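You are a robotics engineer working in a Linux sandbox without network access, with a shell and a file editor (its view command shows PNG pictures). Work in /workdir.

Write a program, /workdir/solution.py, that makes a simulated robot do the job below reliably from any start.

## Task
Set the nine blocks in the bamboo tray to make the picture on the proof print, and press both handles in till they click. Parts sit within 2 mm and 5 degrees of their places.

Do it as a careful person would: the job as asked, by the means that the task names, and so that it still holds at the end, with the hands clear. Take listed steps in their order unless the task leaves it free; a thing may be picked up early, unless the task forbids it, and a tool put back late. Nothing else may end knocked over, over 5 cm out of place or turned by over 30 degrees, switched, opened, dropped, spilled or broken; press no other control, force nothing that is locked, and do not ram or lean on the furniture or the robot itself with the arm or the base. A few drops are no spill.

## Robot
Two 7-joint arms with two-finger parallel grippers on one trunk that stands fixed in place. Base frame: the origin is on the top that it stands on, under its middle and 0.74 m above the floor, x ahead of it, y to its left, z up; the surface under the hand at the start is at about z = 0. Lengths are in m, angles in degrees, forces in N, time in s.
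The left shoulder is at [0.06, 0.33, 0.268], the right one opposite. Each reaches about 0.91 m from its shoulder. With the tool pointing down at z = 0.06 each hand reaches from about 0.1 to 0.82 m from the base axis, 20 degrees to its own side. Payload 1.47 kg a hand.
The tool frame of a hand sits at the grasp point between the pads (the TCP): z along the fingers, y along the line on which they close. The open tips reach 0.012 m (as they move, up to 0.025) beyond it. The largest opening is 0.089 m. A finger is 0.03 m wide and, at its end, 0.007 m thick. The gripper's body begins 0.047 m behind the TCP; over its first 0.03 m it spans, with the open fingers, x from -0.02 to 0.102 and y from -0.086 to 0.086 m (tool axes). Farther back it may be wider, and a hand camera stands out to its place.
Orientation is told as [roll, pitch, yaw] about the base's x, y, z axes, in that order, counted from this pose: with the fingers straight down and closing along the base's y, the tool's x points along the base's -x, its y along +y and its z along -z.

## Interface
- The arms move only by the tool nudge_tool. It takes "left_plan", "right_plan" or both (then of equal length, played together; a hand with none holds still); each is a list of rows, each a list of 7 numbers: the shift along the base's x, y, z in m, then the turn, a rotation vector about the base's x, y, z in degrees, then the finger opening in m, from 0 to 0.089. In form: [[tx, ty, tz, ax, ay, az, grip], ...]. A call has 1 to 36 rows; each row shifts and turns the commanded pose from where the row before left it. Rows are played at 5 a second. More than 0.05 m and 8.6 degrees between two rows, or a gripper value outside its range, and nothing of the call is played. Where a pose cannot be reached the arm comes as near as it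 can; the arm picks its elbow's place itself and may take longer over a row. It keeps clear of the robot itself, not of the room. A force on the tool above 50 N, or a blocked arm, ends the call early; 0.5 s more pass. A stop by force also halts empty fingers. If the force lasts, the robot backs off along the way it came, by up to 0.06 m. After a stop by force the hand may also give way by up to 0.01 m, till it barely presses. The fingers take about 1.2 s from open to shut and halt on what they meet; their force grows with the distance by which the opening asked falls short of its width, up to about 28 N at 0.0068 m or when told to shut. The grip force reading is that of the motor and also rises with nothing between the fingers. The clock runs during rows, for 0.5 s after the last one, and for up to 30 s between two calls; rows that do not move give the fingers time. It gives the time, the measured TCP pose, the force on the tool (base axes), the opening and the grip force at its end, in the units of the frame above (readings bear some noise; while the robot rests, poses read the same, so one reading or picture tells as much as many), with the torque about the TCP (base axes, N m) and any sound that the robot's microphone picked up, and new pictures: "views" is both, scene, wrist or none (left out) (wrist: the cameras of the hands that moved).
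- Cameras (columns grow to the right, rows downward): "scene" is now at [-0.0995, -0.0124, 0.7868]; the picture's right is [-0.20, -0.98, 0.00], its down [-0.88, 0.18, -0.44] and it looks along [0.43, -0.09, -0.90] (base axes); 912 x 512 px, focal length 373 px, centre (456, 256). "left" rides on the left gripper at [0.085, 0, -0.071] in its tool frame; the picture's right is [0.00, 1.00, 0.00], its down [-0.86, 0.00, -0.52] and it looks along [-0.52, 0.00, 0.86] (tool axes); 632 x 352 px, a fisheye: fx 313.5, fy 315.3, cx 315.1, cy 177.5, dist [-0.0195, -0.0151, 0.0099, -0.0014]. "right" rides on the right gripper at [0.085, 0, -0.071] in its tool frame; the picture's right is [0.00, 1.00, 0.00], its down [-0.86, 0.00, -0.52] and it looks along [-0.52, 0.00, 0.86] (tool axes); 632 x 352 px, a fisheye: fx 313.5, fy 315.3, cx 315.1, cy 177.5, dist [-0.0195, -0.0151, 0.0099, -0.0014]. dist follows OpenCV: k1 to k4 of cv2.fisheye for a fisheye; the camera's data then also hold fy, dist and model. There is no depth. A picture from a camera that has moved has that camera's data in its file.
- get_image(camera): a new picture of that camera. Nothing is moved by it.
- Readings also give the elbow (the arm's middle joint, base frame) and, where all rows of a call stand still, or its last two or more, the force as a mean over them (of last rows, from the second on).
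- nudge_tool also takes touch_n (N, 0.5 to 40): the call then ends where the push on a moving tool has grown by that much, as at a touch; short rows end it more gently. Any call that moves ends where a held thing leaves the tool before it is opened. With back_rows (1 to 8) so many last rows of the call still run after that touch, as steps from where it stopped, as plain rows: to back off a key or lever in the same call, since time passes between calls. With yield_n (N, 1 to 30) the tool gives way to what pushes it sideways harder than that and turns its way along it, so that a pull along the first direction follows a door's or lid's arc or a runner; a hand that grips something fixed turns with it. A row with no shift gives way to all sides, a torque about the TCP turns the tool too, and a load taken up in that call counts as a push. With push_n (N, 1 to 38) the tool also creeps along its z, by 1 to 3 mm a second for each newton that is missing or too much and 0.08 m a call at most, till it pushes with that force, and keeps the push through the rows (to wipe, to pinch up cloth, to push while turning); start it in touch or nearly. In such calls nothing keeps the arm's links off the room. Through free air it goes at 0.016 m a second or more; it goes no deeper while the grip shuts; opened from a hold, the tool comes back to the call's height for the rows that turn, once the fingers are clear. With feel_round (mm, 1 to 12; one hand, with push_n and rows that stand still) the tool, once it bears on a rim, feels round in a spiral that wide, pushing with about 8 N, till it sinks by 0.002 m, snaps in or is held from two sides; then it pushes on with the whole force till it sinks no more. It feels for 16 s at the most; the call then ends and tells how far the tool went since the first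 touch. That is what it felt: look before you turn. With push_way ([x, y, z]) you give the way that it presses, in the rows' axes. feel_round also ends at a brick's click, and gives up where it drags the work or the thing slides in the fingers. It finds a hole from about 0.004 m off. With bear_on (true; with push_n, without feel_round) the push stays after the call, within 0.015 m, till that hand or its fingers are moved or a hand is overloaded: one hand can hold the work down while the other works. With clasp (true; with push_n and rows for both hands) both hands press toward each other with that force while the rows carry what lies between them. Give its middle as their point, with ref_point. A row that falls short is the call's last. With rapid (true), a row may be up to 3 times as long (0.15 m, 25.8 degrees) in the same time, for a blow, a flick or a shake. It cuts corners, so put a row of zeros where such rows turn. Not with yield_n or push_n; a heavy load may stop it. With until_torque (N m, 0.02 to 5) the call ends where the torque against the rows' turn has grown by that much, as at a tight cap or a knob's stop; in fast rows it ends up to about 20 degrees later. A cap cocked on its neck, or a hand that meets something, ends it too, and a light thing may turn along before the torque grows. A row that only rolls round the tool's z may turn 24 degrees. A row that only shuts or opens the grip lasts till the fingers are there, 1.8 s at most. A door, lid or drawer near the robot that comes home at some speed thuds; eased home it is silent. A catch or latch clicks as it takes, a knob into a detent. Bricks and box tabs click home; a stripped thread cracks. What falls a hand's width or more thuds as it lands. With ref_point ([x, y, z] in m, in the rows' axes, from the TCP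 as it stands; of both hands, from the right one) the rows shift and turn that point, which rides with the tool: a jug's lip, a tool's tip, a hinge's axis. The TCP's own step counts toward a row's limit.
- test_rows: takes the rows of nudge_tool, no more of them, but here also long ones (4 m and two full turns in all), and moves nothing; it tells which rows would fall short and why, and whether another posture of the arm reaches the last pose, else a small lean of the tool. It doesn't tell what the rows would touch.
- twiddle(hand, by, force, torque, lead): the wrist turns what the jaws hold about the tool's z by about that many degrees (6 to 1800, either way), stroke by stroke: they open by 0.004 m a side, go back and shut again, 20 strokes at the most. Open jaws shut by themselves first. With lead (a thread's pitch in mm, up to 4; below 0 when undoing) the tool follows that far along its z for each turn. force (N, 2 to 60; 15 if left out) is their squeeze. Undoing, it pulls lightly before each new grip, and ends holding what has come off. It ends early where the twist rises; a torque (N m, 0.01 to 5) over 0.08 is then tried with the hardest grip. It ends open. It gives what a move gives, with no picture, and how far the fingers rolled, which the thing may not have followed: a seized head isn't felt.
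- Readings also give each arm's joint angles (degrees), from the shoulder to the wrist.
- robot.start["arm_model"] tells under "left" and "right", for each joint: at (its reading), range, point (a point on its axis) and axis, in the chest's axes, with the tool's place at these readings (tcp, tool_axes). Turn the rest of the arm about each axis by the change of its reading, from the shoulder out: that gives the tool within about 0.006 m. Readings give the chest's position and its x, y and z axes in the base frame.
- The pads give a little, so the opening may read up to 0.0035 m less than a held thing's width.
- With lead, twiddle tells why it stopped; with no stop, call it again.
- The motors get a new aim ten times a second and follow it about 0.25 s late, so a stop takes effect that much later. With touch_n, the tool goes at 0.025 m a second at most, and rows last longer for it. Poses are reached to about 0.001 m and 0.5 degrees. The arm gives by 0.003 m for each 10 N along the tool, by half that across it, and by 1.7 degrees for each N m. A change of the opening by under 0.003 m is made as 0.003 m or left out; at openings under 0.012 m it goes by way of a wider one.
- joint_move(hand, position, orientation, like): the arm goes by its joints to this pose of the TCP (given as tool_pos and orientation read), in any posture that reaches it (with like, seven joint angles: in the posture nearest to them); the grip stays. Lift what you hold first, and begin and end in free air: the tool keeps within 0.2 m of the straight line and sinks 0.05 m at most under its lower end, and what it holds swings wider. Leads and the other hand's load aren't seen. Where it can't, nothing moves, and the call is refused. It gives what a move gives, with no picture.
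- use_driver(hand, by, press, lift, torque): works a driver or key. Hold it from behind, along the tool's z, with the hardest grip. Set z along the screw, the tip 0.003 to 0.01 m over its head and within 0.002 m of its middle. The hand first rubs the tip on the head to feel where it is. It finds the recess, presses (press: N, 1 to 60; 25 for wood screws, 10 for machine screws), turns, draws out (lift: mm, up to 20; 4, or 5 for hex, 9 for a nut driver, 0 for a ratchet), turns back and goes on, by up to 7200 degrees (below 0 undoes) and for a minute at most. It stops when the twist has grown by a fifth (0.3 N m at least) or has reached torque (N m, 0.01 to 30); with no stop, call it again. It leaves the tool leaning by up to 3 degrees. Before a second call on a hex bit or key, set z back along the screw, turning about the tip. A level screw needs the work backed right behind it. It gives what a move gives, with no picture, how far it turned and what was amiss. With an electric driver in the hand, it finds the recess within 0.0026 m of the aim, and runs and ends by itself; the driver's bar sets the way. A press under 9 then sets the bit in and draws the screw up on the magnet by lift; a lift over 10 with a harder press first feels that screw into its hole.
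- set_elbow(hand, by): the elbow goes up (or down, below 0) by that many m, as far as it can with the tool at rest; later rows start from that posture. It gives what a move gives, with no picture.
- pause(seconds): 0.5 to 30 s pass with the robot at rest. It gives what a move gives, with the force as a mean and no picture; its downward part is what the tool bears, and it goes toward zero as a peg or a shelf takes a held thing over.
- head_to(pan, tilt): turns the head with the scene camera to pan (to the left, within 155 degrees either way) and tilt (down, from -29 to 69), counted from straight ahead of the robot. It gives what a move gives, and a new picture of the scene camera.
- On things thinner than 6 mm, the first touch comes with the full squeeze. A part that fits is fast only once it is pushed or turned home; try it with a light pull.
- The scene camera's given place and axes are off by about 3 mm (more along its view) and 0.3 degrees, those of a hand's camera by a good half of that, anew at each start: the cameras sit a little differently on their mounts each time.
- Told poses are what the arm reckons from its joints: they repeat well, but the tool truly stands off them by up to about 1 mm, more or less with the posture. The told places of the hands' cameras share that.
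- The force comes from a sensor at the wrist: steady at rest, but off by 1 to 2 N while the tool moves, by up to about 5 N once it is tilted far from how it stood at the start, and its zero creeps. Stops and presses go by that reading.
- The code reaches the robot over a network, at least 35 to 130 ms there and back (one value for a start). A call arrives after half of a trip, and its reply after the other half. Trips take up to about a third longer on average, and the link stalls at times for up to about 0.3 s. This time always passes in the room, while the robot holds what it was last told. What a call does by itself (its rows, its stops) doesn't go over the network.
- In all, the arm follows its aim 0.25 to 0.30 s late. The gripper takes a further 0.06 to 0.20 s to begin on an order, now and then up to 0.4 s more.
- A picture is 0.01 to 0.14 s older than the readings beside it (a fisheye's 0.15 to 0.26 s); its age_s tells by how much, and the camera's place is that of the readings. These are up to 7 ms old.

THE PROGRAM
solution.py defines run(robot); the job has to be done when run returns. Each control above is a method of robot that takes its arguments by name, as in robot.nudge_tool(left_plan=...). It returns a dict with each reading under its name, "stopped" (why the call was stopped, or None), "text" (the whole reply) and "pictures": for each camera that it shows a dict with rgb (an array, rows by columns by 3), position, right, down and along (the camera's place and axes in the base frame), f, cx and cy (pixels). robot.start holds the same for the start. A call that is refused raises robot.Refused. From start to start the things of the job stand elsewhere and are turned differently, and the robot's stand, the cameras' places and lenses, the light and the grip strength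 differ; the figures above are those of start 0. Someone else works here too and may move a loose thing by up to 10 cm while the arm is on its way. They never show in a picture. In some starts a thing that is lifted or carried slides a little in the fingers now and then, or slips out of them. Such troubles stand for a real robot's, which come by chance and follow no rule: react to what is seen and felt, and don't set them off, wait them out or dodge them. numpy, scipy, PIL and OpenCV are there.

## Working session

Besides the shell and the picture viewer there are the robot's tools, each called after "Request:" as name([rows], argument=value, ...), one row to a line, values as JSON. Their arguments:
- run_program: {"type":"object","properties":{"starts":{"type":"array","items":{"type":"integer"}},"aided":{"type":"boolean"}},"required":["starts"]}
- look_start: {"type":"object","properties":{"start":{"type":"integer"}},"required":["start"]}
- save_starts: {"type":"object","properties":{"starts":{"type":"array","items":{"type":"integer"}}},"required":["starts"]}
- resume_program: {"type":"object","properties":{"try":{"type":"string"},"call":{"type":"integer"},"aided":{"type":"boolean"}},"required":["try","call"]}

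Start 0 reads:
time: 0.0
left_tool_pos: [0.3465, 0.3068, 0.3373]
left_orientation: [0.0, 0.0, 0.0]
left_ft_force: [0.0, 0.0, 0.0]
left_torque: [0.0, 0.0, 0.0]
left_grip_width: 0.0888
left_gripper_force: 0.2
left_joint angles: [55.3, -47.5, -31.8, 130.3, -22.9, 92.3, -148.4]
left_elbow: [-0.0232, 0.4989, 0.499]
right_tool_pos: [0.4621, -0.0234, 0.3007]
right_orientation: [0.0, 0.0, 0.0]
right_ft_force: [0.0, 0.0, 0.0]
right_torque: [0.0, 0.0, 0.0]
right_grip_width: 0.0888
right_gripper_force: 0.1
right_joint angles: [29.1, 5.2, 8.7, 98.9, -0.8, 76.0, -142.1]
right_elbow: [0.125, -0.285, 0.5549]
chest position: [0.0002, -0.0001, 0.2679]
chest axes: [[1.0, 0.0, 0.0], [0.0, 1.0, 0.0], [0.0, 0.0, 1.0]]
head pan, tilt: [-11.5, 64.2]
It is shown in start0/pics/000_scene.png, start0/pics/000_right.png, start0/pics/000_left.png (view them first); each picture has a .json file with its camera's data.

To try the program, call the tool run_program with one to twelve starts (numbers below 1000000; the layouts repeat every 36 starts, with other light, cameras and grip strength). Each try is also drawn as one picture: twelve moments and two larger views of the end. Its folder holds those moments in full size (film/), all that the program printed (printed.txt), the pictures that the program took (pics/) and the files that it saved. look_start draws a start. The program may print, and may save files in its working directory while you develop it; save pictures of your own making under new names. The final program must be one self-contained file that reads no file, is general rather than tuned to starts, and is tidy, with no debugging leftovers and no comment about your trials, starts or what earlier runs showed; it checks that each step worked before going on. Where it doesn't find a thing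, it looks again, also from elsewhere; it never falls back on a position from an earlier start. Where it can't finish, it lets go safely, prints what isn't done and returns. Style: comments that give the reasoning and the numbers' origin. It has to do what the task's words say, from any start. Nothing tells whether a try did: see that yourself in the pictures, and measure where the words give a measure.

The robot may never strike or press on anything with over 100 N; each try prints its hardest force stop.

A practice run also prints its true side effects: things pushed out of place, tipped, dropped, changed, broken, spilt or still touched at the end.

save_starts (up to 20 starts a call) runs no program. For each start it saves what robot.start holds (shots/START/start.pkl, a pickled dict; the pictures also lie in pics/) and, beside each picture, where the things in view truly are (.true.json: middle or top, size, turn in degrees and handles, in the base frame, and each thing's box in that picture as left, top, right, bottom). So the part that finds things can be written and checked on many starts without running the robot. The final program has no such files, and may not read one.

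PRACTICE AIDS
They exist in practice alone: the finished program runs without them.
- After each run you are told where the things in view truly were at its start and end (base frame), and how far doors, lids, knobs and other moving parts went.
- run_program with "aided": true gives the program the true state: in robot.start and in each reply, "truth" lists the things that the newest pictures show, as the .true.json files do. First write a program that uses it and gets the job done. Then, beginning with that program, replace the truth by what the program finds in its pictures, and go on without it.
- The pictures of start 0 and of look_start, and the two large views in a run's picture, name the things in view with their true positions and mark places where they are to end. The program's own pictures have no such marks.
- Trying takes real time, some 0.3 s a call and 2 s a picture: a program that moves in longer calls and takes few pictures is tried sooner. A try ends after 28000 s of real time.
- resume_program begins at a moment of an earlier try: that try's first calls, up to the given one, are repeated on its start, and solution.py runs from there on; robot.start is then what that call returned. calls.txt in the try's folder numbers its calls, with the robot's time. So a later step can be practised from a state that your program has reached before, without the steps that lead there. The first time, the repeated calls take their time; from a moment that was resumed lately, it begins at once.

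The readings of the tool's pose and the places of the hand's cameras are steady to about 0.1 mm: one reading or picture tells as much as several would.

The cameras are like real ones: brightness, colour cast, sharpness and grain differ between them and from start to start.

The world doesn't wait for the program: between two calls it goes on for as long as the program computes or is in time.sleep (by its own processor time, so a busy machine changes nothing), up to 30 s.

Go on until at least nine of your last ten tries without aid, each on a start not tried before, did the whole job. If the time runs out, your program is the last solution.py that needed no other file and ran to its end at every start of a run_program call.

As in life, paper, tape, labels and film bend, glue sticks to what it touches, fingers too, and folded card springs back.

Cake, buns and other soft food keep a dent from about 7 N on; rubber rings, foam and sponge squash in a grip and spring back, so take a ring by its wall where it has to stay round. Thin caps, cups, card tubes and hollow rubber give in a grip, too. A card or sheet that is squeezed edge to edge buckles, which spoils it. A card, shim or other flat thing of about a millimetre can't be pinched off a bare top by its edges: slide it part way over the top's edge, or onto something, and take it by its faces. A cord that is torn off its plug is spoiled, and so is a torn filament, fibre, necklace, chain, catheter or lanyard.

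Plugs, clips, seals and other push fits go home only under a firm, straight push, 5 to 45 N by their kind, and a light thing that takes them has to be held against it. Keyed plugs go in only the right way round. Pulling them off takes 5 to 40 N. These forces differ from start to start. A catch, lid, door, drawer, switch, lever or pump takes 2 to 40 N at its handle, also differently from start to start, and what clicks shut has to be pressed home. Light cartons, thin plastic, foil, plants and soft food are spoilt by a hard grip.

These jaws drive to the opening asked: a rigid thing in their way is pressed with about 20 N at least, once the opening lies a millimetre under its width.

```bash
cd /workdir; ls -laR . | head -50; cat start0/pics/*.json; nproc; free -g; python3 -c "import cv2,scipy,numpy,sys;print(cv2.__version__,scipy.__version__,numpy.__version__,sys.version)"
```

```text
.:
total 16
drwxr-xr-x  4 agent agent 4096 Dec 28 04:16 .
drwxr-xr-x 22 root  root  4096 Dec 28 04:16 ..
drwxr-xr-x  2 agent agent 4096 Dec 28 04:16 pics
drwxr-xr-x  3 agent agent 4096 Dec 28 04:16 start0

./pics:
total 8
drwxr-xr-x 2 agent agent 4096 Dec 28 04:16 .
drwxr-xr-x 4 agent agent 4096 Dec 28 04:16 ..

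./start0:
total 12
drwxr-xr-x 3 agent agent 4096 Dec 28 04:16 .
drwxr-xr-x 4 agent agent 4096 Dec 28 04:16 ..
drwxr-xr-x 2 agent agent 4096 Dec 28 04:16 pics

./start0/pics:
total 1308
drwxr-xr-x 2 agent agent   4096 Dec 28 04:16 .
drwxr-xr-x 3 agent agent   4096 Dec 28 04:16 ..
-rw-r--r-- 1 agent agent    273 Jan  1  1970 000_left.json
-rw-r--r-- 1 agent agent 319103 Jan  1  1970 000_left.png
-rw-r--r-- 1 agent agent    275 Jan  1  1970 000_right.json
-rw-r--r-- 1 agent agent 317651 Jan  1  1970 000_right.png
-rw-r--r-- 1 agent agent    200 Jan  1  1970 000_scene.json
-rw-r--r-- 1 agent agent 676551 Jan  1  1970 000_scene.png
{"position": [0.2611, 0.3072, 0.4068], "right": [0.002, 1.0, 0.0003], "down": [0.8564, -0.0018, 0.5162], "along": [0.5162, -0.0007, -0.8564], "f": 313.5, "cx": 315.1, "cy": 177.5, "fy": 315.3, "dist": [-0.0195, -0.0151, 0.0099, -0.0014], "model": "fisheye", "age_s": 0.188}{"position": [0.3768, -0.0235, 0.3711], "right": [0.0028, 1.0, 0.0004], "down": [0.8562, -0.0026, 0.5166], "along": [0.5166, -0.0011, -0.8562], "f": 313.5, "cx": 315.1, "cy": 177.5, "fy": 315.3, "dist": [-0.0195, -0.0151, 0.0099, -0.0014], "model": "fisheye", "age_s": 0.166}{"position": [-0.0995, -0.0124, 0.7868], "right": [-0.2002, -0.9798, 0.0], "down": [-0.882, 0.1802, -0.4353], "along": [0.4265, -0.0872, -0.9003], "f": 373.1, "cx": 456.0, "cy": 256.0, "age_s": 0.086}2
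               total        used        free      shared  buff/cache   available
Mem:               3           0           3           0           0           3
Swap:              0           0           0
4.12.0 1.16.1 2.3.5 3.13.15 (main, Aug  5 2026, 12:25:43) [GCC 15.3.0]
```

View /workdir/start0/pics/000_scene.png

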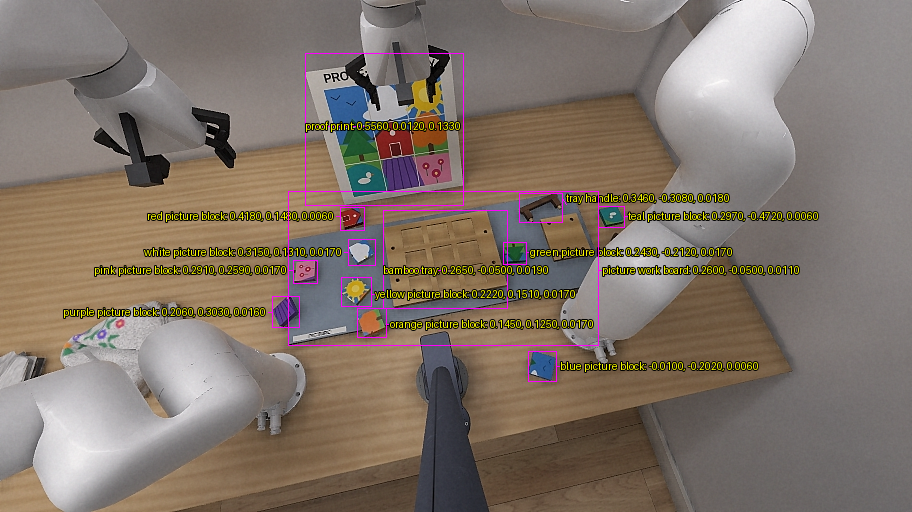

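View /workdir/start0/pics/000_right.png

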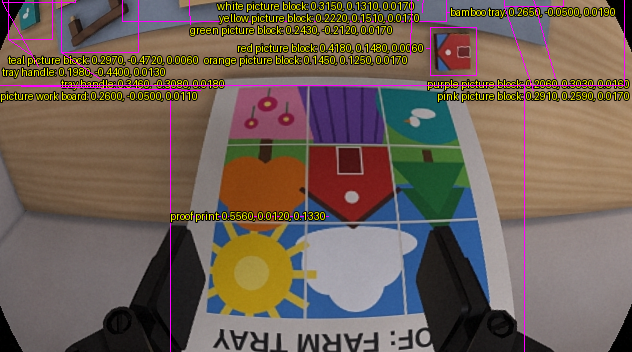

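View /workdir/start0/pics/000_left.png

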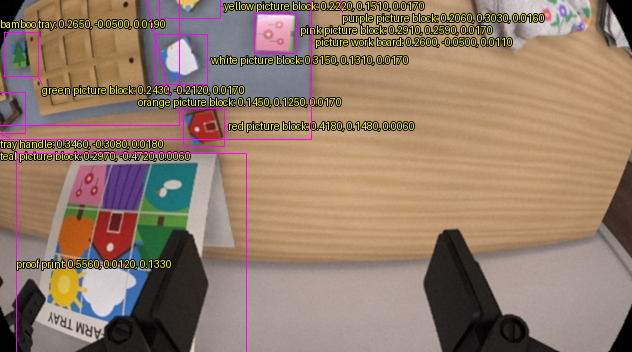

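Request:
save_starts(starts=[0,1,2,3,4,5,6,7,8,9,10,11,12,13,14,15,16,17,18,19])

```text
shots/0: start.pkl, pics/000_scene.true.json, pics/000_right.true.json, pics/000_left.true.json
shots/1: start.pkl, pics/000_scene.true.json, pics/000_right.true.json, pics/000_left.true.json
shots/2: start.pkl, pics/000_scene.true.json, pics/000_right.true.json, pics/000_left.true.json
shots/3: start.pkl, pics/000_scene.true.json, pics/000_right.true.json, pics/000_left.true.json
shots/4: start.pkl, pics/000_scene.true.json, pics/000_right.true.json, pics/000_left.true.json
shots/5: start.pkl, pics/000_scene.true.json, pics/000_right.true.json, pics/000_left.true.json
shots/6: start.pkl, pics/000_scene.true.json, pics/000_right.true.json, pics/000_left.true.json
shots/7: start.pkl, pics/000_scene.true.json, pics/000_right.true.json, pics/000_left.true.json
shots/8: start.pkl, pics/000_scene.true.json, pics/000_right.true.json, pics/000_left.true.json
shots/9: start.pkl, pics/000_scene.true.json, pics/000_right.true.json, pics/000_left.true.json
shots/10: start.pkl, pics/000_scene.true.json, pics/000_right.true.json, pics/000_left.true.json
shots/11: start.pkl, pics/000_scene.true.json, pics/000_right.true.json, pics/000_left.true.json
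shots/12: start.pkl, pics/000_scene.true.json, pics/000_right.true.json, pics/000_left.true.json
shots/13: start.pkl, pics/000_scene.true.json, pics/000_right.true.json, pics/000_left.true.json
shots/14: start.pkl, pics/000_scene.true.json, pics/000_right.true.json, pics/000_left.true.json
shots/15: start.pkl, pics/000_scene.true.json, pics/000_right.true.json, pics/000_left.true.json
shots/16: start.pkl, pics/000_scene.true.json, pics/000_right.true.json, pics/000_left.true.json
shots/17: start.pkl, pics/000_scene.true.json, pics/000_right.true.json, pics/000_left.true.json
shots/18: start.pkl, pics/000_scene.true.json, pics/000_right.true.json, pics/000_left.true.json
shots/19: start.pkl, pics/000_scene.true.json, pics/000_right.true.json, pics/000_left.true.json
```

Request:
look_start(start=1)

```text
time: 0.0
left_tool_pos: [0.4358, 0.1557, 0.2962]
left_orientation: [0.0, 0.0, 0.0]
left_ft_force: [0.0, 0.0, 0.0]
left_torque: [0.0, 0.0, 0.0]
left_grip_width: 0.0887
left_gripper_force: 0.1
left_joint angles: [40.0, -12.9, -13.6, 118.9, -3.1, 73.7, -152.4]
left_elbow: [0.0561, 0.35, 0.5648]
right_tool_pos: [0.3998, -0.2335, 0.3342]
right_orientation: [0.0, -0.2, 0.2]
right_ft_force: [0.0, 0.0, 0.0]
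right_torque: [0.0, 0.0, 0.0]
right_grip_width: 0.0887
right_gripper_force: 0.0
right_joint angles: [76.9, -38.2, -43.4, 121.8, -25.3, 88.1, -139.0]
right_elbow: [0.0611, -0.4861, 0.5221]
chest position: [-0.0001, 0.0, 0.2681]
chest axes: [[1.0, 0.0004, 0.0], [-0.0004, 1.0, 0.0], [0.0, 0.0, 1.0]]
pictures: runs/002_start1/pics/000_scene.png, runs/002_start1/pics/000_right.png, runs/002_start1/pics/000_left.png
```

```bash
cd /workdir; cat shots/0/pics/000_scene.true.json; echo; ls shots/0/pics; python3 -c "
import pickle
d=pickle.load(open('shots/0/start.pkl','rb'))
for k,v in d.items():
    if k=='pictures':
        for c,p in v.items(): print(c,{a:(b if a!='rgb' else b.shape) for a,b in p.items()})
    else: print(k,':',v)
"
```

```text
{"time_s": 0.0, "things": [{"name": "bamboo tray", "centre": [0.265, -0.05, 0.019], "size": [0.248, 0.196, 0.016], "yaw": -90.0, "tilt": 0, "foot_top_z": [0.011, 0.027], "box": [383, 210, 507, 308]}, {"name": "blue picture block", "centre": [-0.01, -0.202, 0.006], "size": [0.046, 0.046, 0.012], "yaw": 151.0, "tilt": 0, "foot_top_z": [0.0, 0.012], "box": [528, 351, 556, 381]}, {"name": "white picture block", "centre": [0.315, 0.131, 0.017], "size": [0.046, 0.046, 0.012], "yaw": -159.0, "tilt": 0, "foot_top_z": [0.011, 0.023], "box": [348, 239, 375, 265]}, {"name": "yellow picture block", "centre": [0.222, 0.151, 0.017], "size": [0.046, 0.046, 0.012], "yaw": -48.0, "tilt": 0, "foot_top_z": [0.011, 0.023], "box": [341, 277, 371, 306]}, {"name": "green picture block", "centre": [0.243, -0.212, 0.017], "size": [0.046, 0.046, 0.012], "yaw": 83.0, "tilt": 0, "foot_top_z": [0.011, 0.023], "box": [503, 242, 526, 264]}, {"name": "red picture block", "centre": [0.418, 0.148, 0.006], "size": [0.046, 0.046, 0.012], "yaw": -171.0, "tilt": 0, "foot_top_z":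 [0.0, 0.012], "box": [340, 207, 364, 230]}, {"name": "orange picture block", "centre": [0.145, 0.125, 0.017], "size": [0.046, 0.046, 0.012], "yaw": 13.0, "tilt": 0, "foot_top_z": [0.011, 0.023], "box": [357, 308, 386, 337]}, {"name": "teal picture block", "centre": [0.297, -0.472, 0.006], "size": [0.046, 0.046, 0.012], "yaw": 91.0, "tilt": 0, "foot_top_z": [0.0, 0.012], "box": [598, 206, 624, 227]}, {"name": "purple picture block", "centre": [0.206, 0.303, 0.016], "size": [0.046, 0.046, 0.012], "yaw": -63.0, "tilt": 21, "foot_top_z": [0.0, 0.033], "box": [272, 296, 299, 327]}, {"name": "pink picture block", "centre": [0.291, 0.259, 0.017], "size": [0.046, 0.046, 0.012], "yaw": -5.0, "tilt": 0, "foot_top_z": [0.011, 0.023], "box": [293, 260, 317, 283]}, {"name": "tray handle", "centre": [0.198, -0.44, 0.013], "size": [0.014, 0.104, 0.044], "yaw": -57.0, "tilt": 88, "foot_top_z": [-0.001, 0.027]}, {"name": "tray handle", "centre": [0.346, -0.308, 0.018], "size": [0.014, 0.104, 0.044], "yaw": 15.0, "tilt": 90, "foot_top_z": [0.011, 0.025], "box": [519, 193, 562, 222]}, {"name": "proof print", "centre": [0.556, 0.012, 0.133], "size": [0.3, 0.193, 0.265], "yaw": -90.0, "tilt": 0, "foot_top_z": [0.0, 0.265], "box": [305, 53, 463, 205]}, {"name": "picture work board", "centre": [0.26, -0.05, 0.011], "size": [0.7, 0.25, 0.021], "yaw": -90.0, "tilt": 0, "foot_top_z": [0.0, 0.021], "box": [288, 191, 598, 345]}]}
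000_left.json
000_left.png
000_left.true.json
000_right.json
000_right.png
000_right.true.json
000_scene.json
000_scene.png
000_scene.true.json
stopped : None
text : time: 0.0
left_tool_pos: [0.3465, 0.3068, 0.3373]
left_orientation: [0.0, 0.0, 0.0]
left_ft_force: [0.0, 0.0, 0.0]
left_torque: [0.0, 0.0, 0.0]
left_grip_width: 0.0888
left_gripper_force: 0.2
left_joint angles: [55.3, -47.5, -31.8, 130.3, -22.9, 92.3, -148.4]
left_elbow: [-0.0232, 0.4989, 0.499]
right_tool_pos: [0.4621, -0.0234, 0.3007]
right_orientation: [0.0, 0.0, 0.0]
right_ft_force: [0.0, 0.0, 0.0]
right_torque: [0.0, 0.0, 0.0]
right_grip_width: 0.0888
right_gripper_force: 0.1
right_joint angles: [29.1, 5.2, 8.7, 98.9, -0.8, 76.0, -142.1]
right_elbow: [0.125, -0.285, 0.5549]
chest position: [0.0002, -0.0001, 0.2679]
chest axes: [[1.0, 0.0, 0.0], [0.0, 1.0, 0.0], [0.0, 0.0, 1.0]]
head pan, tilt: [-11.5, 64.2]
time : 0.0
left_tool_pos : [0.3465, 0.3068, 0.3373]
left_orientation : [0.0, 0.0, 0.0]
left_ft_force : [0.0, 0.0, 0.0]
left_torque : [0.0, 0.0, 0.0]
left_grip_width : 0.0888
left_gripper_force : 0.2
left_joint angles : [55.3, -47.5, -31.8, 130.3, -22.9, 92.3, -148.4]
left_elbow : [-0.0232, 0.4989, 0.499]
right_tool_pos : [0.4621, -0.0234, 0.3007]
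right_orientation : [0.0, 0.0, 0.0]
right_ft_force : [0.0, 0.0, 0.0]
right_torque : [0.0, 0.0, 0.0]
right_grip_width : 0.0888
right_gripper_force : 0.1
right_joint angles : [29.1, 5.2, 8.7, 98.9, -0.8, 76.0, -142.1]
right_elbow : [0.125, -0.285, 0.5549]
chest position : [0.0002, -0.0001, 0.2679]
chest axes : [[1.0, 0.0, 0.0], [0.0, 1.0, 0.0], [0.0, 0.0, 1.0]]
head pan, tilt : [-11.5, 64.2]
scene {'position': array([-0.0995, -0.0124,  0.7868]), 'right': array([-0.2002, -0.9798,  0.    ]), 'down': array([-0.882 ,  0.1802, -0.4353]), 'along': array([ 0.4265, -0.0872, -0.9003]), 'f': 373.1, 'cx': 456.0, 'cy': 256.0, 'age_s': 0.086, 'rgb': (512, 912, 3)}
right {'position': array([ 0.3768, -0.0235,  0.3711]), 'right': array([2.8e-03, 1.0e+00, 4.0e-04]), 'down': array([ 0.8562, -0.0026,  0.5166]), 'along': array([ 0.5166, -0.0011, -0.8562]), 'f': 313.5, 'cx': 315.1, 'cy': 177.5, 'fy': 315.3, 'dist': array([-0.0195, -0.0151,  0.0099, -0.0014]), 'model': 'fisheye', 'age_s': 0.166, 'rgb': (352, 632, 3)}
left {'position': array([0.2611, 0.3072, 0.4068]), 'right': array([2.e-03, 1.e+00, 3.e-04]), 'down': array([ 0.8564, -0.0018,  0.5162]), 'along': array([ 5.162e-01, -7.000e-04, -8.564e-01]), 'f': 313.5, 'cx': 315.1, 'cy': 177.5, 'fy': 315.3, 'dist': array([-0.0195, -0.0151,  0.0099, -0.0014]), 'model': 'fisheye', 'age_s': 0.188, 'rgb': (352, 632, 3)}
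arm_model : {'left': {'at': [55.29, -47.51, -31.82, 130.31, -22.89, 92.33, -148.44], 'range': [[-175.0, 175.0], [-116.0, 118.0], [-175.0, 175.0], [-3.0, 181.0], [-175.0, 175.0], [-95.0, 178.0], [-175.0, 175.0]], 'point': [[0.06, 0.33, 0.0], [0.06, 0.33, 0.0], [-0.063, 0.5076, 0.1979], [-0.0231, 0.4986, 0.2308], [0.2818, 0.3467, 0.3162], [0.2818, 0.3467, 0.3162], [0.3465, 0.3069, 0.2192]], 'axis': [[0.0, 0.0, -1.0], [0.822, 0.5695, 0.0], [0.4199, -0.6062, -0.6754], [0.4957, 0.7766, -0.3888], [-0.8514, 0.523, -0.0409], [0.5234, 0.8521, -0.0002], [0.0, 0.0003, 1.0]], 'slides': [False, False, False, False, False, False, False], 'tcp': [0.3465, 0.3069, 0.0694], 'tool_axes': [[-1.0, 0.0, 0.0], [0.0, 1.0, -0.0003], [0.0, -0.0003, -1.0]]}, 'right': {'at': [29.06, 5.22, 8.69, 98.86, -0.81, 75.97, -142.05], 'range': [[-175.0, 175.0], [-116.0, 118.0], [-175.0, 175.0], [-3.0, 181.0], [-175.0, 175.0], [-95.0, 178.0], [-175.0, 175.0]], 'point': [[0.06, -0.33, 0.0], [0.06, -0.33, 0.0], [0.0833, -0.317, 0.2918], [0.1246, -0.285, 0.2871], [0.4023, -0.0701, 0.2793], [0.4023, -0.0701, 0.2793], [0.4622, -0.0234, 0.1823]], 'axis': [[0.0, 0.0, 1.0], [-0.4858, 0.8741, 0.0], [0.0796, 0.0442, 0.9958], [-0.6118, 0.7909, 0.0138], [0.7654, 0.5962, -0.2423], [-0.6145, 0.7889, 0.0001], [0.0, 0.0001, -1.0]], 'slides': [False, False, False, False, False, False, False], 'tcp': [0.4622, -0.0234, 0.0325], 'tool_axes': [[-1.0, 0.0005, 0.0], [0.0005, 1.0, 0.0001], [0.0, 0.0001, -1.0]]}}
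```

View /workdir/runs/002_start1/pics/000_scene.png

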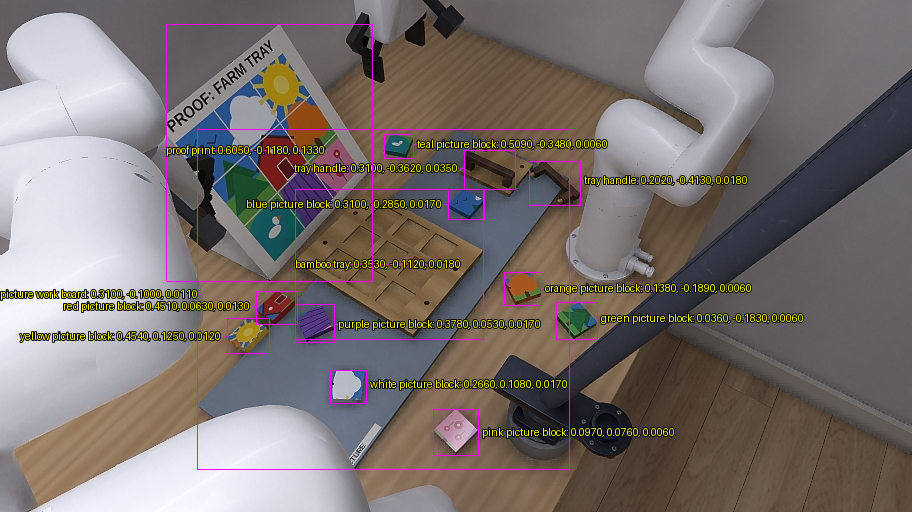

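Request:
save_starts(starts=[20,21,22,23,24,25,26,27,28,29,30,31,32,33,34,35])

```text
shots/20: start.pkl, pics/000_scene.true.json, pics/000_right.true.json, pics/000_left.true.json
shots/21: start.pkl, pics/000_scene.true.json, pics/000_right.true.json, pics/000_left.true.json
shots/22: start.pkl, pics/000_scene.true.json, pics/000_right.true.json, pics/000_left.true.json
shots/23: start.pkl, pics/000_scene.true.json, pics/000_right.true.json, pics/000_left.true.json
shots/24: start.pkl, pics/000_scene.true.json, pics/000_right.true.json, pics/000_left.true.json
shots/25: start.pkl, pics/000_scene.true.json, pics/000_right.true.json, pics/000_left.true.json
shots/26: start.pkl, pics/000_scene.true.json, pics/000_right.true.json, pics/000_left.true.json
shots/27: start.pkl, pics/000_scene.true.json, pics/000_right.true.json, pics/000_left.true.json
shots/28: start.pkl, pics/000_scene.true.json, pics/000_right.true.json, pics/000_left.true.json
shots/29: start.pkl, pics/000_scene.true.json, pics/000_right.true.json, pics/000_left.true.json
shots/30: start.pkl, pics/000_scene.true.json, pics/000_right.true.json, pics/000_left.true.json
shots/31: start.pkl, pics/000_scene.true.json, pics/000_right.true.json, pics/000_left.true.json
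shots/32: start.pkl, pics/000_scene.true.json, pics/000_right.true.json, pics/000_left.true.json
shots/33: start.pkl, pics/000_scene.true.json, pics/000_right.true.json, pics/000_left.true.json
shots/34: start.pkl, pics/000_scene.true.json, pics/000_right.true.json, pics/000_left.true.json
shots/35: start.pkl, pics/000_scene.true.json, pics/000_right.true.json, pics/000_left.true.json
```

```bash
cd /workdir; mkdir -p tmp; cat > survey.py <<'E'
import json,pickle,numpy as np,cv2
for s in range(36):
    th={}
    H=[]
    for c in ['scene','left','right']:
        for t in json.load(open(f'shots/{s}/pics/000_{c}.true.json'))['things']:
            if t['name']=='tray handle':
                if not any(h['centre']==t['centre'] for h in H): H.append(t)
            else: th[t['name']]=t
    d=pickle.load(open(f'shots/{s}/start.pkl','rb'))
    print('==',s,'cam',d['pictures']['scene']['position'],round(d['pictures']['scene']['f']),d['head pan, tilt'], 'L',d['left_tool_pos'],'R',d['right_tool_pos'])
    for t in list(th.values())+H:
        if 'block' in t['name']:
            print('  ',t['name'].split()[0],t['centre'],int(t['yaw']),t['tilt'] or '',end=';')
        else: print('\n  ',t['name'],t['centre'],t['size'],t['yaw'],t['tilt'],t['foot_top_z'],end='')
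    print()
E
python3 survey.py > tmp/survey.txt; head -c 14000 tmp/survey.txt
python3 - <<'E'
import cv2,numpy as np
for k in range(6):
    ims=[cv2.imread(f'/workdir/shots/{s}/pics/000_scene.png') for s in range(k*6,k*6+6)]
    for i,im in enumerate(ims): cv2.putText(im,str(k*6+i),(10,30),0,1,(0,0,255),2)
    cv2.imwrite(f'/workdir/tmp/m{k}.jpg',np.vstack([np.hstack(ims[i*2:i*2+2]) for i in range(3)]))
E
```

```text
== 0 cam [-0.0995 -0.0124  0.7868] 373 [-11.5, 64.2] L [0.3465, 0.3068, 0.3373] R [0.4621, -0.0234, 0.3007]

   bamboo tray [0.265, -0.05, 0.019] [0.248, 0.196, 0.016] -90.0 0 [0.011, 0.027]   blue [-0.01, -0.202, 0.006] 151 ;   white [0.315, 0.131, 0.017] -159 ;   yellow [0.222, 0.151, 0.017] -48 ;   green [0.243, -0.212, 0.017] 83 ;   red [0.418, 0.148, 0.006] -171 ;   orange [0.145, 0.125, 0.017] 13 ;   teal [0.297, -0.472, 0.006] 91 ;   purple [0.206, 0.303, 0.016] -63 21;   pink [0.291, 0.259, 0.017] -5 ;
   proof print [0.556, 0.012, 0.133] [0.3, 0.193, 0.265] -90.0 0 [0.0, 0.265]
   picture work board [0.26, -0.05, 0.011] [0.7, 0.25, 0.021] -90.0 0 [0.0, 0.021]
   tray handle [0.198, -0.44, 0.013] [0.014, 0.104, 0.044] -57.0 88 [-0.001, 0.027]
   tray handle [0.346, -0.308, 0.018] [0.014, 0.104, 0.044] 15.0 90 [0.011, 0.025]Traceback (most recent call last):
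  File "/workdir/survey.py", line 11, in <module>
    print('==',s,'cam',d['pictures']['scene']['position'],round(d['pictures']['scene']['f']),d['head pan, tilt'], 'L',d['left_tool_pos'],'R',d['right_tool_pos'])
                                                                                             ~^^^^^^^^^^^^^^^^^^
KeyError: 'head pan, tilt'
```

View /workdir/tmp/m0.jpg

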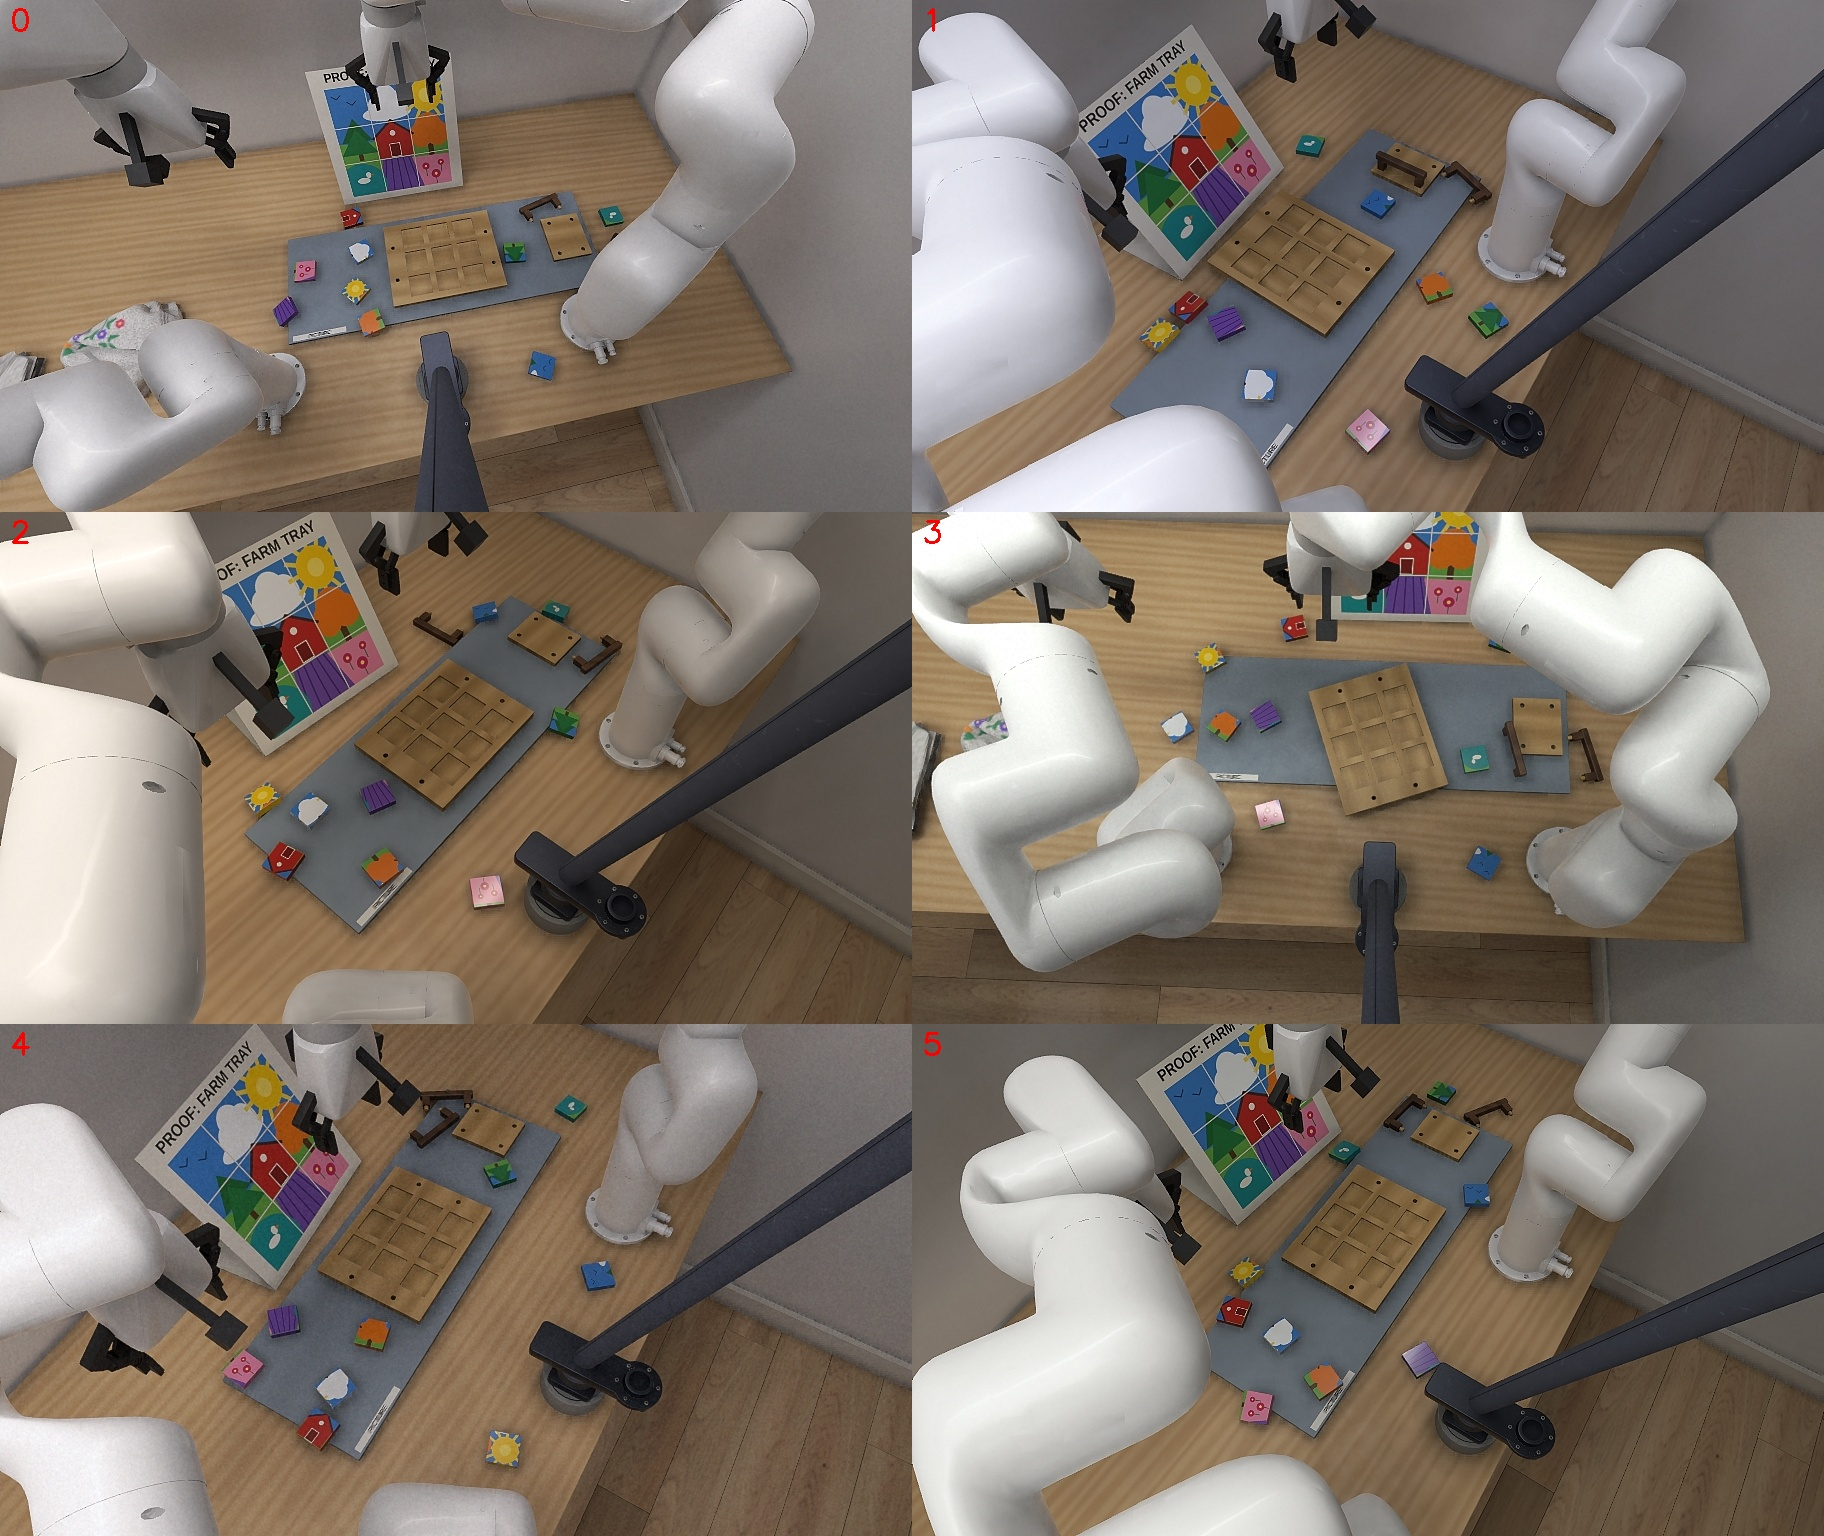

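```bash
cd /workdir; sed -i "s/d\['head pan, tilt'\]/d.get('head pan, tilt')/" survey.py; cat > survey2.py <<'E'
import json,pickle,numpy as np,cv2
def truth(s):
    th={};H=[]
    for c in ['scene','left','right']:
        for t in json.load(open(f'/workdir/shots/{s}/pics/000_{c}.true.json'))['things']:
            if t['name']=='tray handle':
                if not any(h['centre']==t['centre'] for h in H): H.append(t)
            else: th[t['name']]=t
    return th,H
if __name__=='__main__':
  names=set()
  for s in range(36):
    th,H=truth(s)
    names|=set(th)
    d=pickle.load(open(f'shots/{s}/start.pkl','rb'))
    f=lambda t:f"{t['centre']} {t['yaw']:.0f}/{t['tilt']}"
    print(s,'cam',d['pictures']['scene']['position'].round(2),'head' if 'head pan, tilt' in d else '','| tray',f(th['bamboo tray']),'| board',f(th['picture work board']),'| print',f(th['proof print']),'| nblk',sum('block' in n for n in th))
    print('      H',[f(h) for h in H],' tilted:',[(n.split()[0],t['tilt']) for n,t in th.items() if 'block' in n and t['tilt']])
  print(names)
E
python3 survey2.py
```

```text
0 cam [-0.1  -0.01  0.79] head | tray [0.265, -0.05, 0.019] -90/0 | board [0.26, -0.05, 0.011] -90/0 | print [0.556, 0.012, 0.133] -90/0 | nblk 9
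      H ['[0.198, -0.44, 0.013] -57/88', '[0.346, -0.308, 0.018] 15/90']  tilted: [('purple', 21)]
1 cam [-0.08  0.35  0.88]  | tray [0.353, -0.112, 0.018] 178/1 | board [0.31, -0.1, 0.011] -90/0 | print [0.605, -0.118, 0.133] -87/0 | nblk 9
      H ['[0.31, -0.362, 0.035] -90/0', '[0.202, -0.413, 0.018] 140/90']  tilted: [('yellow', 16), ('red', 16)]
2 cam [-0.09  0.35  0.89]  | tray [0.321, -0.129, 0.019] -90/0 | board [0.316, -0.129, 0.011] -90/0 | print [0.607, -0.062, 0.133] -97/0 | nblk 9
      H ['[0.494, -0.321, 0.007] 92/90', '[0.216, -0.447, 0.018] -173/90']  tilted: [('blue', 18), ('yellow', 13), ('green', 14), ('teal', 14)]
3 cam [-0.03  0.01  1.07]  | tray [0.276, 0.011, 0.019] 19/0 | board [0.31, 0.0, 0.011] -90/0 | print [0.621, -0.032, 0.133] -89/0 | nblk 9
      H ['[0.257, -0.377, 0.011] -75/102', '[0.257, -0.241, 0.033] 104/0']  tilted: []
4 cam [-0.03  0.4   0.97]  | tray [0.352, -0.087, 0.019] -89/0 | board [0.347, -0.087, 0.011] -89/0 | print [0.605, -0.042, 0.133] -84/0 | nblk 9
      H ['[0.447, -0.331, 0.018] 166/90', '[0.457, -0.399, 0.018] 55/90']  tilted: []
5 cam [0.   0.29 0.91]  | tray [0.315, -0.2, 0.019] -90/0 | board [0.31, -0.2, 0.011] -90/0 | print [0.61, -0.256, 0.133] -96/0 | nblk 9
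      H ['[0.405, -0.496, 0.018] -6/90', '[0.263, -0.599, 0.007] -31/90']  tilted: [('yellow', 15), ('teal', 15), ('pink', 17)]
6 cam [ 0.01 -0.15  1.09]  | tray [0.315, -0.2, 0.019] -90/0 | board [0.31, -0.2, 0.011] -90/0 | print [0.606, -0.163, 0.133] -93/0 | nblk 9
      H ['[0.21, -0.491, 0.018] -26/90', '[0.332, -0.594, 0.014] -136/108']  tilted: [('pink', 16)]
7 cam [0.03 0.03 1.04]  | tray [0.326, -0.027, 0.019] -90/0 | board [0.321, -0.027, 0.011] -90/0 | print [0.59, 0.016, 0.133] -88/0 | nblk 9
      H ['[0.147, -0.162, 0.007] 4/90', '[0.402, -0.299, 0.018] -177/90']  tilted: [('blue', 17), ('green', 20)]
8 cam [-0.09  0.27  0.95]  | tray [0.315, -0.15, 0.019] -90/0 | board [0.31, -0.15, 0.011] -90/0 | print [0.62, -0.165, 0.133] -88/0 | nblk 9
      H ['[0.458, -0.306, 0.014] -13/110', '[0.388, -0.467, 0.018] -33/90']  tilted: [('green', 21), ('red', 15), ('teal', 13)]
9 cam [-0.1   0.37  0.89]  | tray [0.309, -0.076, 0.018] -2/1 | board [0.26, -0.048, 0.011] -90/0 | print [0.559, -0.078, 0.133] -91/0 | nblk 9
      H ['[0.172, -0.363, 0.018] 171/90', '[0.351, -0.387, 0.018] -152/90']  tilted: [('blue', 20), ('yellow', 12), ('green', 15), ('teal', 15)]
10 cam [-0.24  0.39  0.94]  | tray [0.346, -0.037, 0.019] -90/0 | board [0.341, -0.037, 0.011] -90/0 | print [0.594, 0.022, 0.133] -95/0 | nblk 9
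      H ['[0.204, -0.311, 0.013] -180/66', '[0.308, -0.437, 0.007] -42/90']  tilted: [('teal', 12)]
11 cam [0.05 0.09 1.09]  | tray [0.302, -0.001, 0.019] 93/0 | board [0.31, 0.0, 0.011] -90/0 | print [0.614, -0.021, 0.133] -93/0 | nblk 9
      H ['[0.472, -0.2, 0.007] -1/90', '[0.222, -0.359, 0.016] -90/89']  tilted: [('red', 14), ('purple', 24)]
12 cam [-0.22  0.44  0.82]  | tray [0.315, -0.1, 0.019] -90/0 | board [0.31, -0.1, 0.011] -90/0 | print [0.608, -0.135, 0.133] -91/0 | nblk 9
      H ['[0.447, -0.296, 0.015] -27/90', '[0.243, -0.47, 0.014] -63/90']  tilted: [('yellow', 11)]
13 cam [-0.19 -0.25  0.95]  | tray [0.315, 0.1, 0.019] -90/0 | board [0.31, 0.1, 0.011] -90/0 | print [0.612, 0.083, 0.133] -90/0 | nblk 9
      H ['[0.423, -0.178, 0.018] -3/90', '[0.326, -0.251, 0.028] -77/8']  tilted: [('white', 19), ('yellow', 16), ('purple', 13)]
14 cam [-0.31  1.12  0.43]  | tray [0.315, 0.0, 0.019] -90/0 | board [0.31, 0.0, 0.011] -90/0 | print [0.593, -0.049, 0.133] -80/0 | nblk 9
      H ['[0.139, -0.113, 0.013] -146/89', '[0.39, -0.383, 0.013] -90/85']  tilted: [('white', 19), ('teal', 20), ('purple', 24)]
15 cam [0.01 0.79 0.68]  | tray [0.277, -0.026, 0.019] -1/0 | board [0.281, -0.042, 0.011] -95/0 | print [0.602, 0.001, 0.133] -87/0 | nblk 9
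      H ['[0.288, -0.323, 0.035] 9/0', '[0.156, -0.17, 0.018] 179/90']  tilted: []
16 cam [0.   0.18 1.18]  | tray [0.34, -0.042, 0.019] -17/0 | board [0.31, -0.05, 0.011] -90/0 | print [0.616, -0.002, 0.133] -88/0 | nblk 9
      H ['[0.232, -0.274, 0.018] -61/90', '[0.229, -0.432, 0.013] -90/84']  tilted: [('green', 11), ('orange', 15), ('teal', 13), ('purple', 17)]
17 cam [-0.03 -0.01  1.12]  | tray [0.261, 0.021, 0.019] 89/0 | board [0.31, 0.0, 0.011] -90/0 | print [0.611, -0.007, 0.133] -91/0 | nblk 9
      H ['[0.317, -0.181, 0.018] -23/90', '[0.239, -0.354, 0.016] -57/90']  tilted: [('green', 15), ('orange', 19), ('teal', 16)]
18 cam [-0.28  0.34  0.83]  | tray [0.328, -0.098, 0.019] -90/0 | board [0.323, -0.098, 0.011] -90/0 | print [0.613, -0.099, 0.133] -90/0 | nblk 9
      H ['[0.239, -0.447, 0.018] -108/90', '[0.488, -0.259, 0.007] -153/90']  tilted: [('blue', 18), ('orange', 12), ('pink', 12)]
19 cam [-0.01  0.13  1.05]  | tray [0.264, -0.056, 0.018] -178/1 | board [0.304, -0.046, 0.011] -89/0 | print [0.619, -0.072, 0.133] -88/0 | nblk 9
      H ['[0.277, -0.428, 0.015] -56/114', '[0.295, -0.238, 0.018] -55/90']  tilted: [('white', 16), ('red', 12)]
20 cam [-0.03 -0.2   1.07]  | tray [0.33, -0.092, 0.019] -92/0 | board [0.325, -0.092, 0.011] -92/0 | print [0.61, -0.12, 0.133] -96/0 | nblk 9
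      H ['[0.453, -0.238, 0.016] 0/116', '[0.153, -0.176, 0.013] -148/88']  tilted: [('red', 15)]
21 cam [-0.76  1.17  1.11]  | tray [0.345, 0.131, 0.019] -87/0 | board [0.34, 0.131, 0.011] -87/0 | print [0.619, 0.101, 0.133] -88/0 | nblk 9
      H ['[0.367, -0.084, 0.018] -84/90', '[0.425, -0.266, 0.007] 133/90']  tilted: [('yellow', 13), ('red', 14), ('orange', 11), ('teal', 13)]
22 cam [-0.35  0.73  1.52]  | tray [0.315, -0.1, 0.019] -90/0 | board [0.31, -0.1, 0.011] -90/0 | print [0.618, -0.093, 0.133] -92/0 | nblk 9
      H ['[0.208, -0.391, 0.018] -149/90', '[0.404, -0.355, 0.018] 169/90']  tilted: [('yellow', 16)]
23 cam [-0.19  0.26  0.92]  | tray [0.315, -0.1, 0.019] -90/0 | board [0.31, -0.1, 0.011] -90/0 | print [0.597, -0.162, 0.133] -78/0 | nblk 9
      H ['[0.136, -0.217, 0.013] 164/89', '[0.399, -0.426, 0.018] -81/90']  tilted: [('teal', 15)]
24 cam [0.01 0.76 0.72]  | tray [0.343, -0.001, 0.019] 167/0 | board [0.31, 0.0, 0.011] -90/0 | print [0.62, 0.031, 0.133] -87/0 | nblk 8
      H ['[0.476, -0.217, 0.013] 0/91']  tilted: [('yellow', 20), ('teal', 12)]
25 cam [-0.03  0.39  0.91]  | tray [0.284, -0.116, 0.018] -3/1 | board [0.326, -0.123, 0.011] -92/0 | print [0.604, -0.057, 0.133] -87/0 | nblk 9
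      H ['[0.264, -0.283, 0.018] 175/90', '[0.309, -0.515, 0.007] 90/90']  tilted: [('blue', 18), ('white', 22), ('red', 13), ('pink', 19)]
26 cam [-0.15  0.35  0.86]  | tray [0.352, -0.137, 0.019] 4/0 | board [0.333, -0.172, 0.011] -90/0 | print [0.597, -0.191, 0.133] -90/0 | nblk 9
      H ['[0.421, -0.351, 0.018] 127/90', '[0.227, -0.332, 0.018] 179/90']  tilted: [('orange', 16)]
27 cam [-0.09  0.02  1.04]  | tray [0.273, -0.09, 0.019] -88/0 | board [0.268, -0.09, 0.011] -88/0 | print [0.606, -0.083, 0.133] -93/0 | nblk 9
      H ['[0.308, -0.26, 0.018] 102/90', '[0.285, -0.515, 0.007] 121/90']  tilted: [('white', 15)]
28 cam [-0.14  0.42  0.93]  | tray [0.315, -0.1, 0.019] -90/0 | board [0.31, -0.1, 0.011] -90/0 | print [0.614, -0.103, 0.133] -86/0 | nblk 9
      H ['[0.359, -0.347, 0.018] 47/90', '[0.251, -0.484, 0.007] 95/90']  tilted: []
29 cam [-0.11  0.51  0.97]  | tray [0.315, 0.0, 0.019] -90/0 | board [0.31, 0.0, 0.011] -90/0 | print [0.602, -0.031, 0.133] -96/0 | nblk 9
      H ['[0.198, -0.128, 0.018] -166/90', '[0.221, -0.289, 0.018] 13/90']  tilted: [('purple', 16)]
30 cam [-0.15  0.07  1.07]  | tray [0.286, 0.017, 0.019] -94/0 | board [0.281, 0.017, 0.011] -94/0 | print [0.57, -0.004, 0.133] -94/0 | nblk 9
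      H ['[0.439, -0.196, 0.007] 52/90', '[0.269, -0.382, 0.007] -157/90']  tilted: [('green', 16), ('purple', 17)]
31 cam [-0.23  0.43  0.77]  | tray [0.265, -0.15, 0.019] -90/0 | board [0.26, -0.15, 0.011] -90/0 | print [0.557, -0.094, 0.133] -87/0 | nblk 9
      H ['[0.26, -0.412, 0.035] -90/0', '[0.292, -0.548, 0.013] -90/89']  tilted: [('teal', 16), ('purple', 15)]
32 cam [-0.11 -0.04  0.79] head | tray [0.315, -0.2, 0.019] -90/0 | board [0.31, -0.2, 0.011] -90/0 | print [0.613, -0.251, 0.133] -92/0 | nblk 9
      H ['[0.285, -0.588, 0.007] -80/90', '[0.392, -0.503, 0.018] -22/90']  tilted: [('green', 13), ('orange', 22), ('teal', 17), ('pink', 13)]
33 cam [0.01 0.74 0.77]  | tray [0.271, 0.005, 0.019] 78/0 | board [0.289, -0.004, 0.011] -93/0 | print [0.622, -0.042, 0.133] -90/0 | nblk 9
      H ['[0.169, -0.238, 0.018] 152/90', '[0.263, -0.39, 0.007] 71/90']  tilted: []
34 cam [-0.18  0.26  0.9 ]  | tray [0.267, -0.133, 0.018] -9/1 | board [0.313, -0.115, 0.011] -92/0 | print [0.621, -0.117, 0.133] -89/0 | nblk 9
      H ['[0.429, -0.411, 0.018] -48/90', '[0.292, -0.513, 0.007] -130/90']  tilted: [('blue', 13), ('white', 15), ('orange', 12)]
35 cam [-0.01  0.41  0.84]  | tray [0.33, -0.064, 0.019] -89/0 | board [0.325, -0.064, 0.011] -89/0 | print [0.602, -0.034, 0.133] -85/0 | nblk 9
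      H ['[0.484, -0.267, 0.007] 175/90', '[0.357, -0.344, 0.035] -163/0']  tilted: [('blue', 16), ('white', 12)]
{'pink picture block', 'blue picture block', 'proof print', 'purple picture block', 'picture work board', 'yellow picture block', 'teal picture block', 'green picture block', 'orange picture block', 'white picture block', 'white printed t-shirt', 'bamboo tray', 'red picture block'}
```

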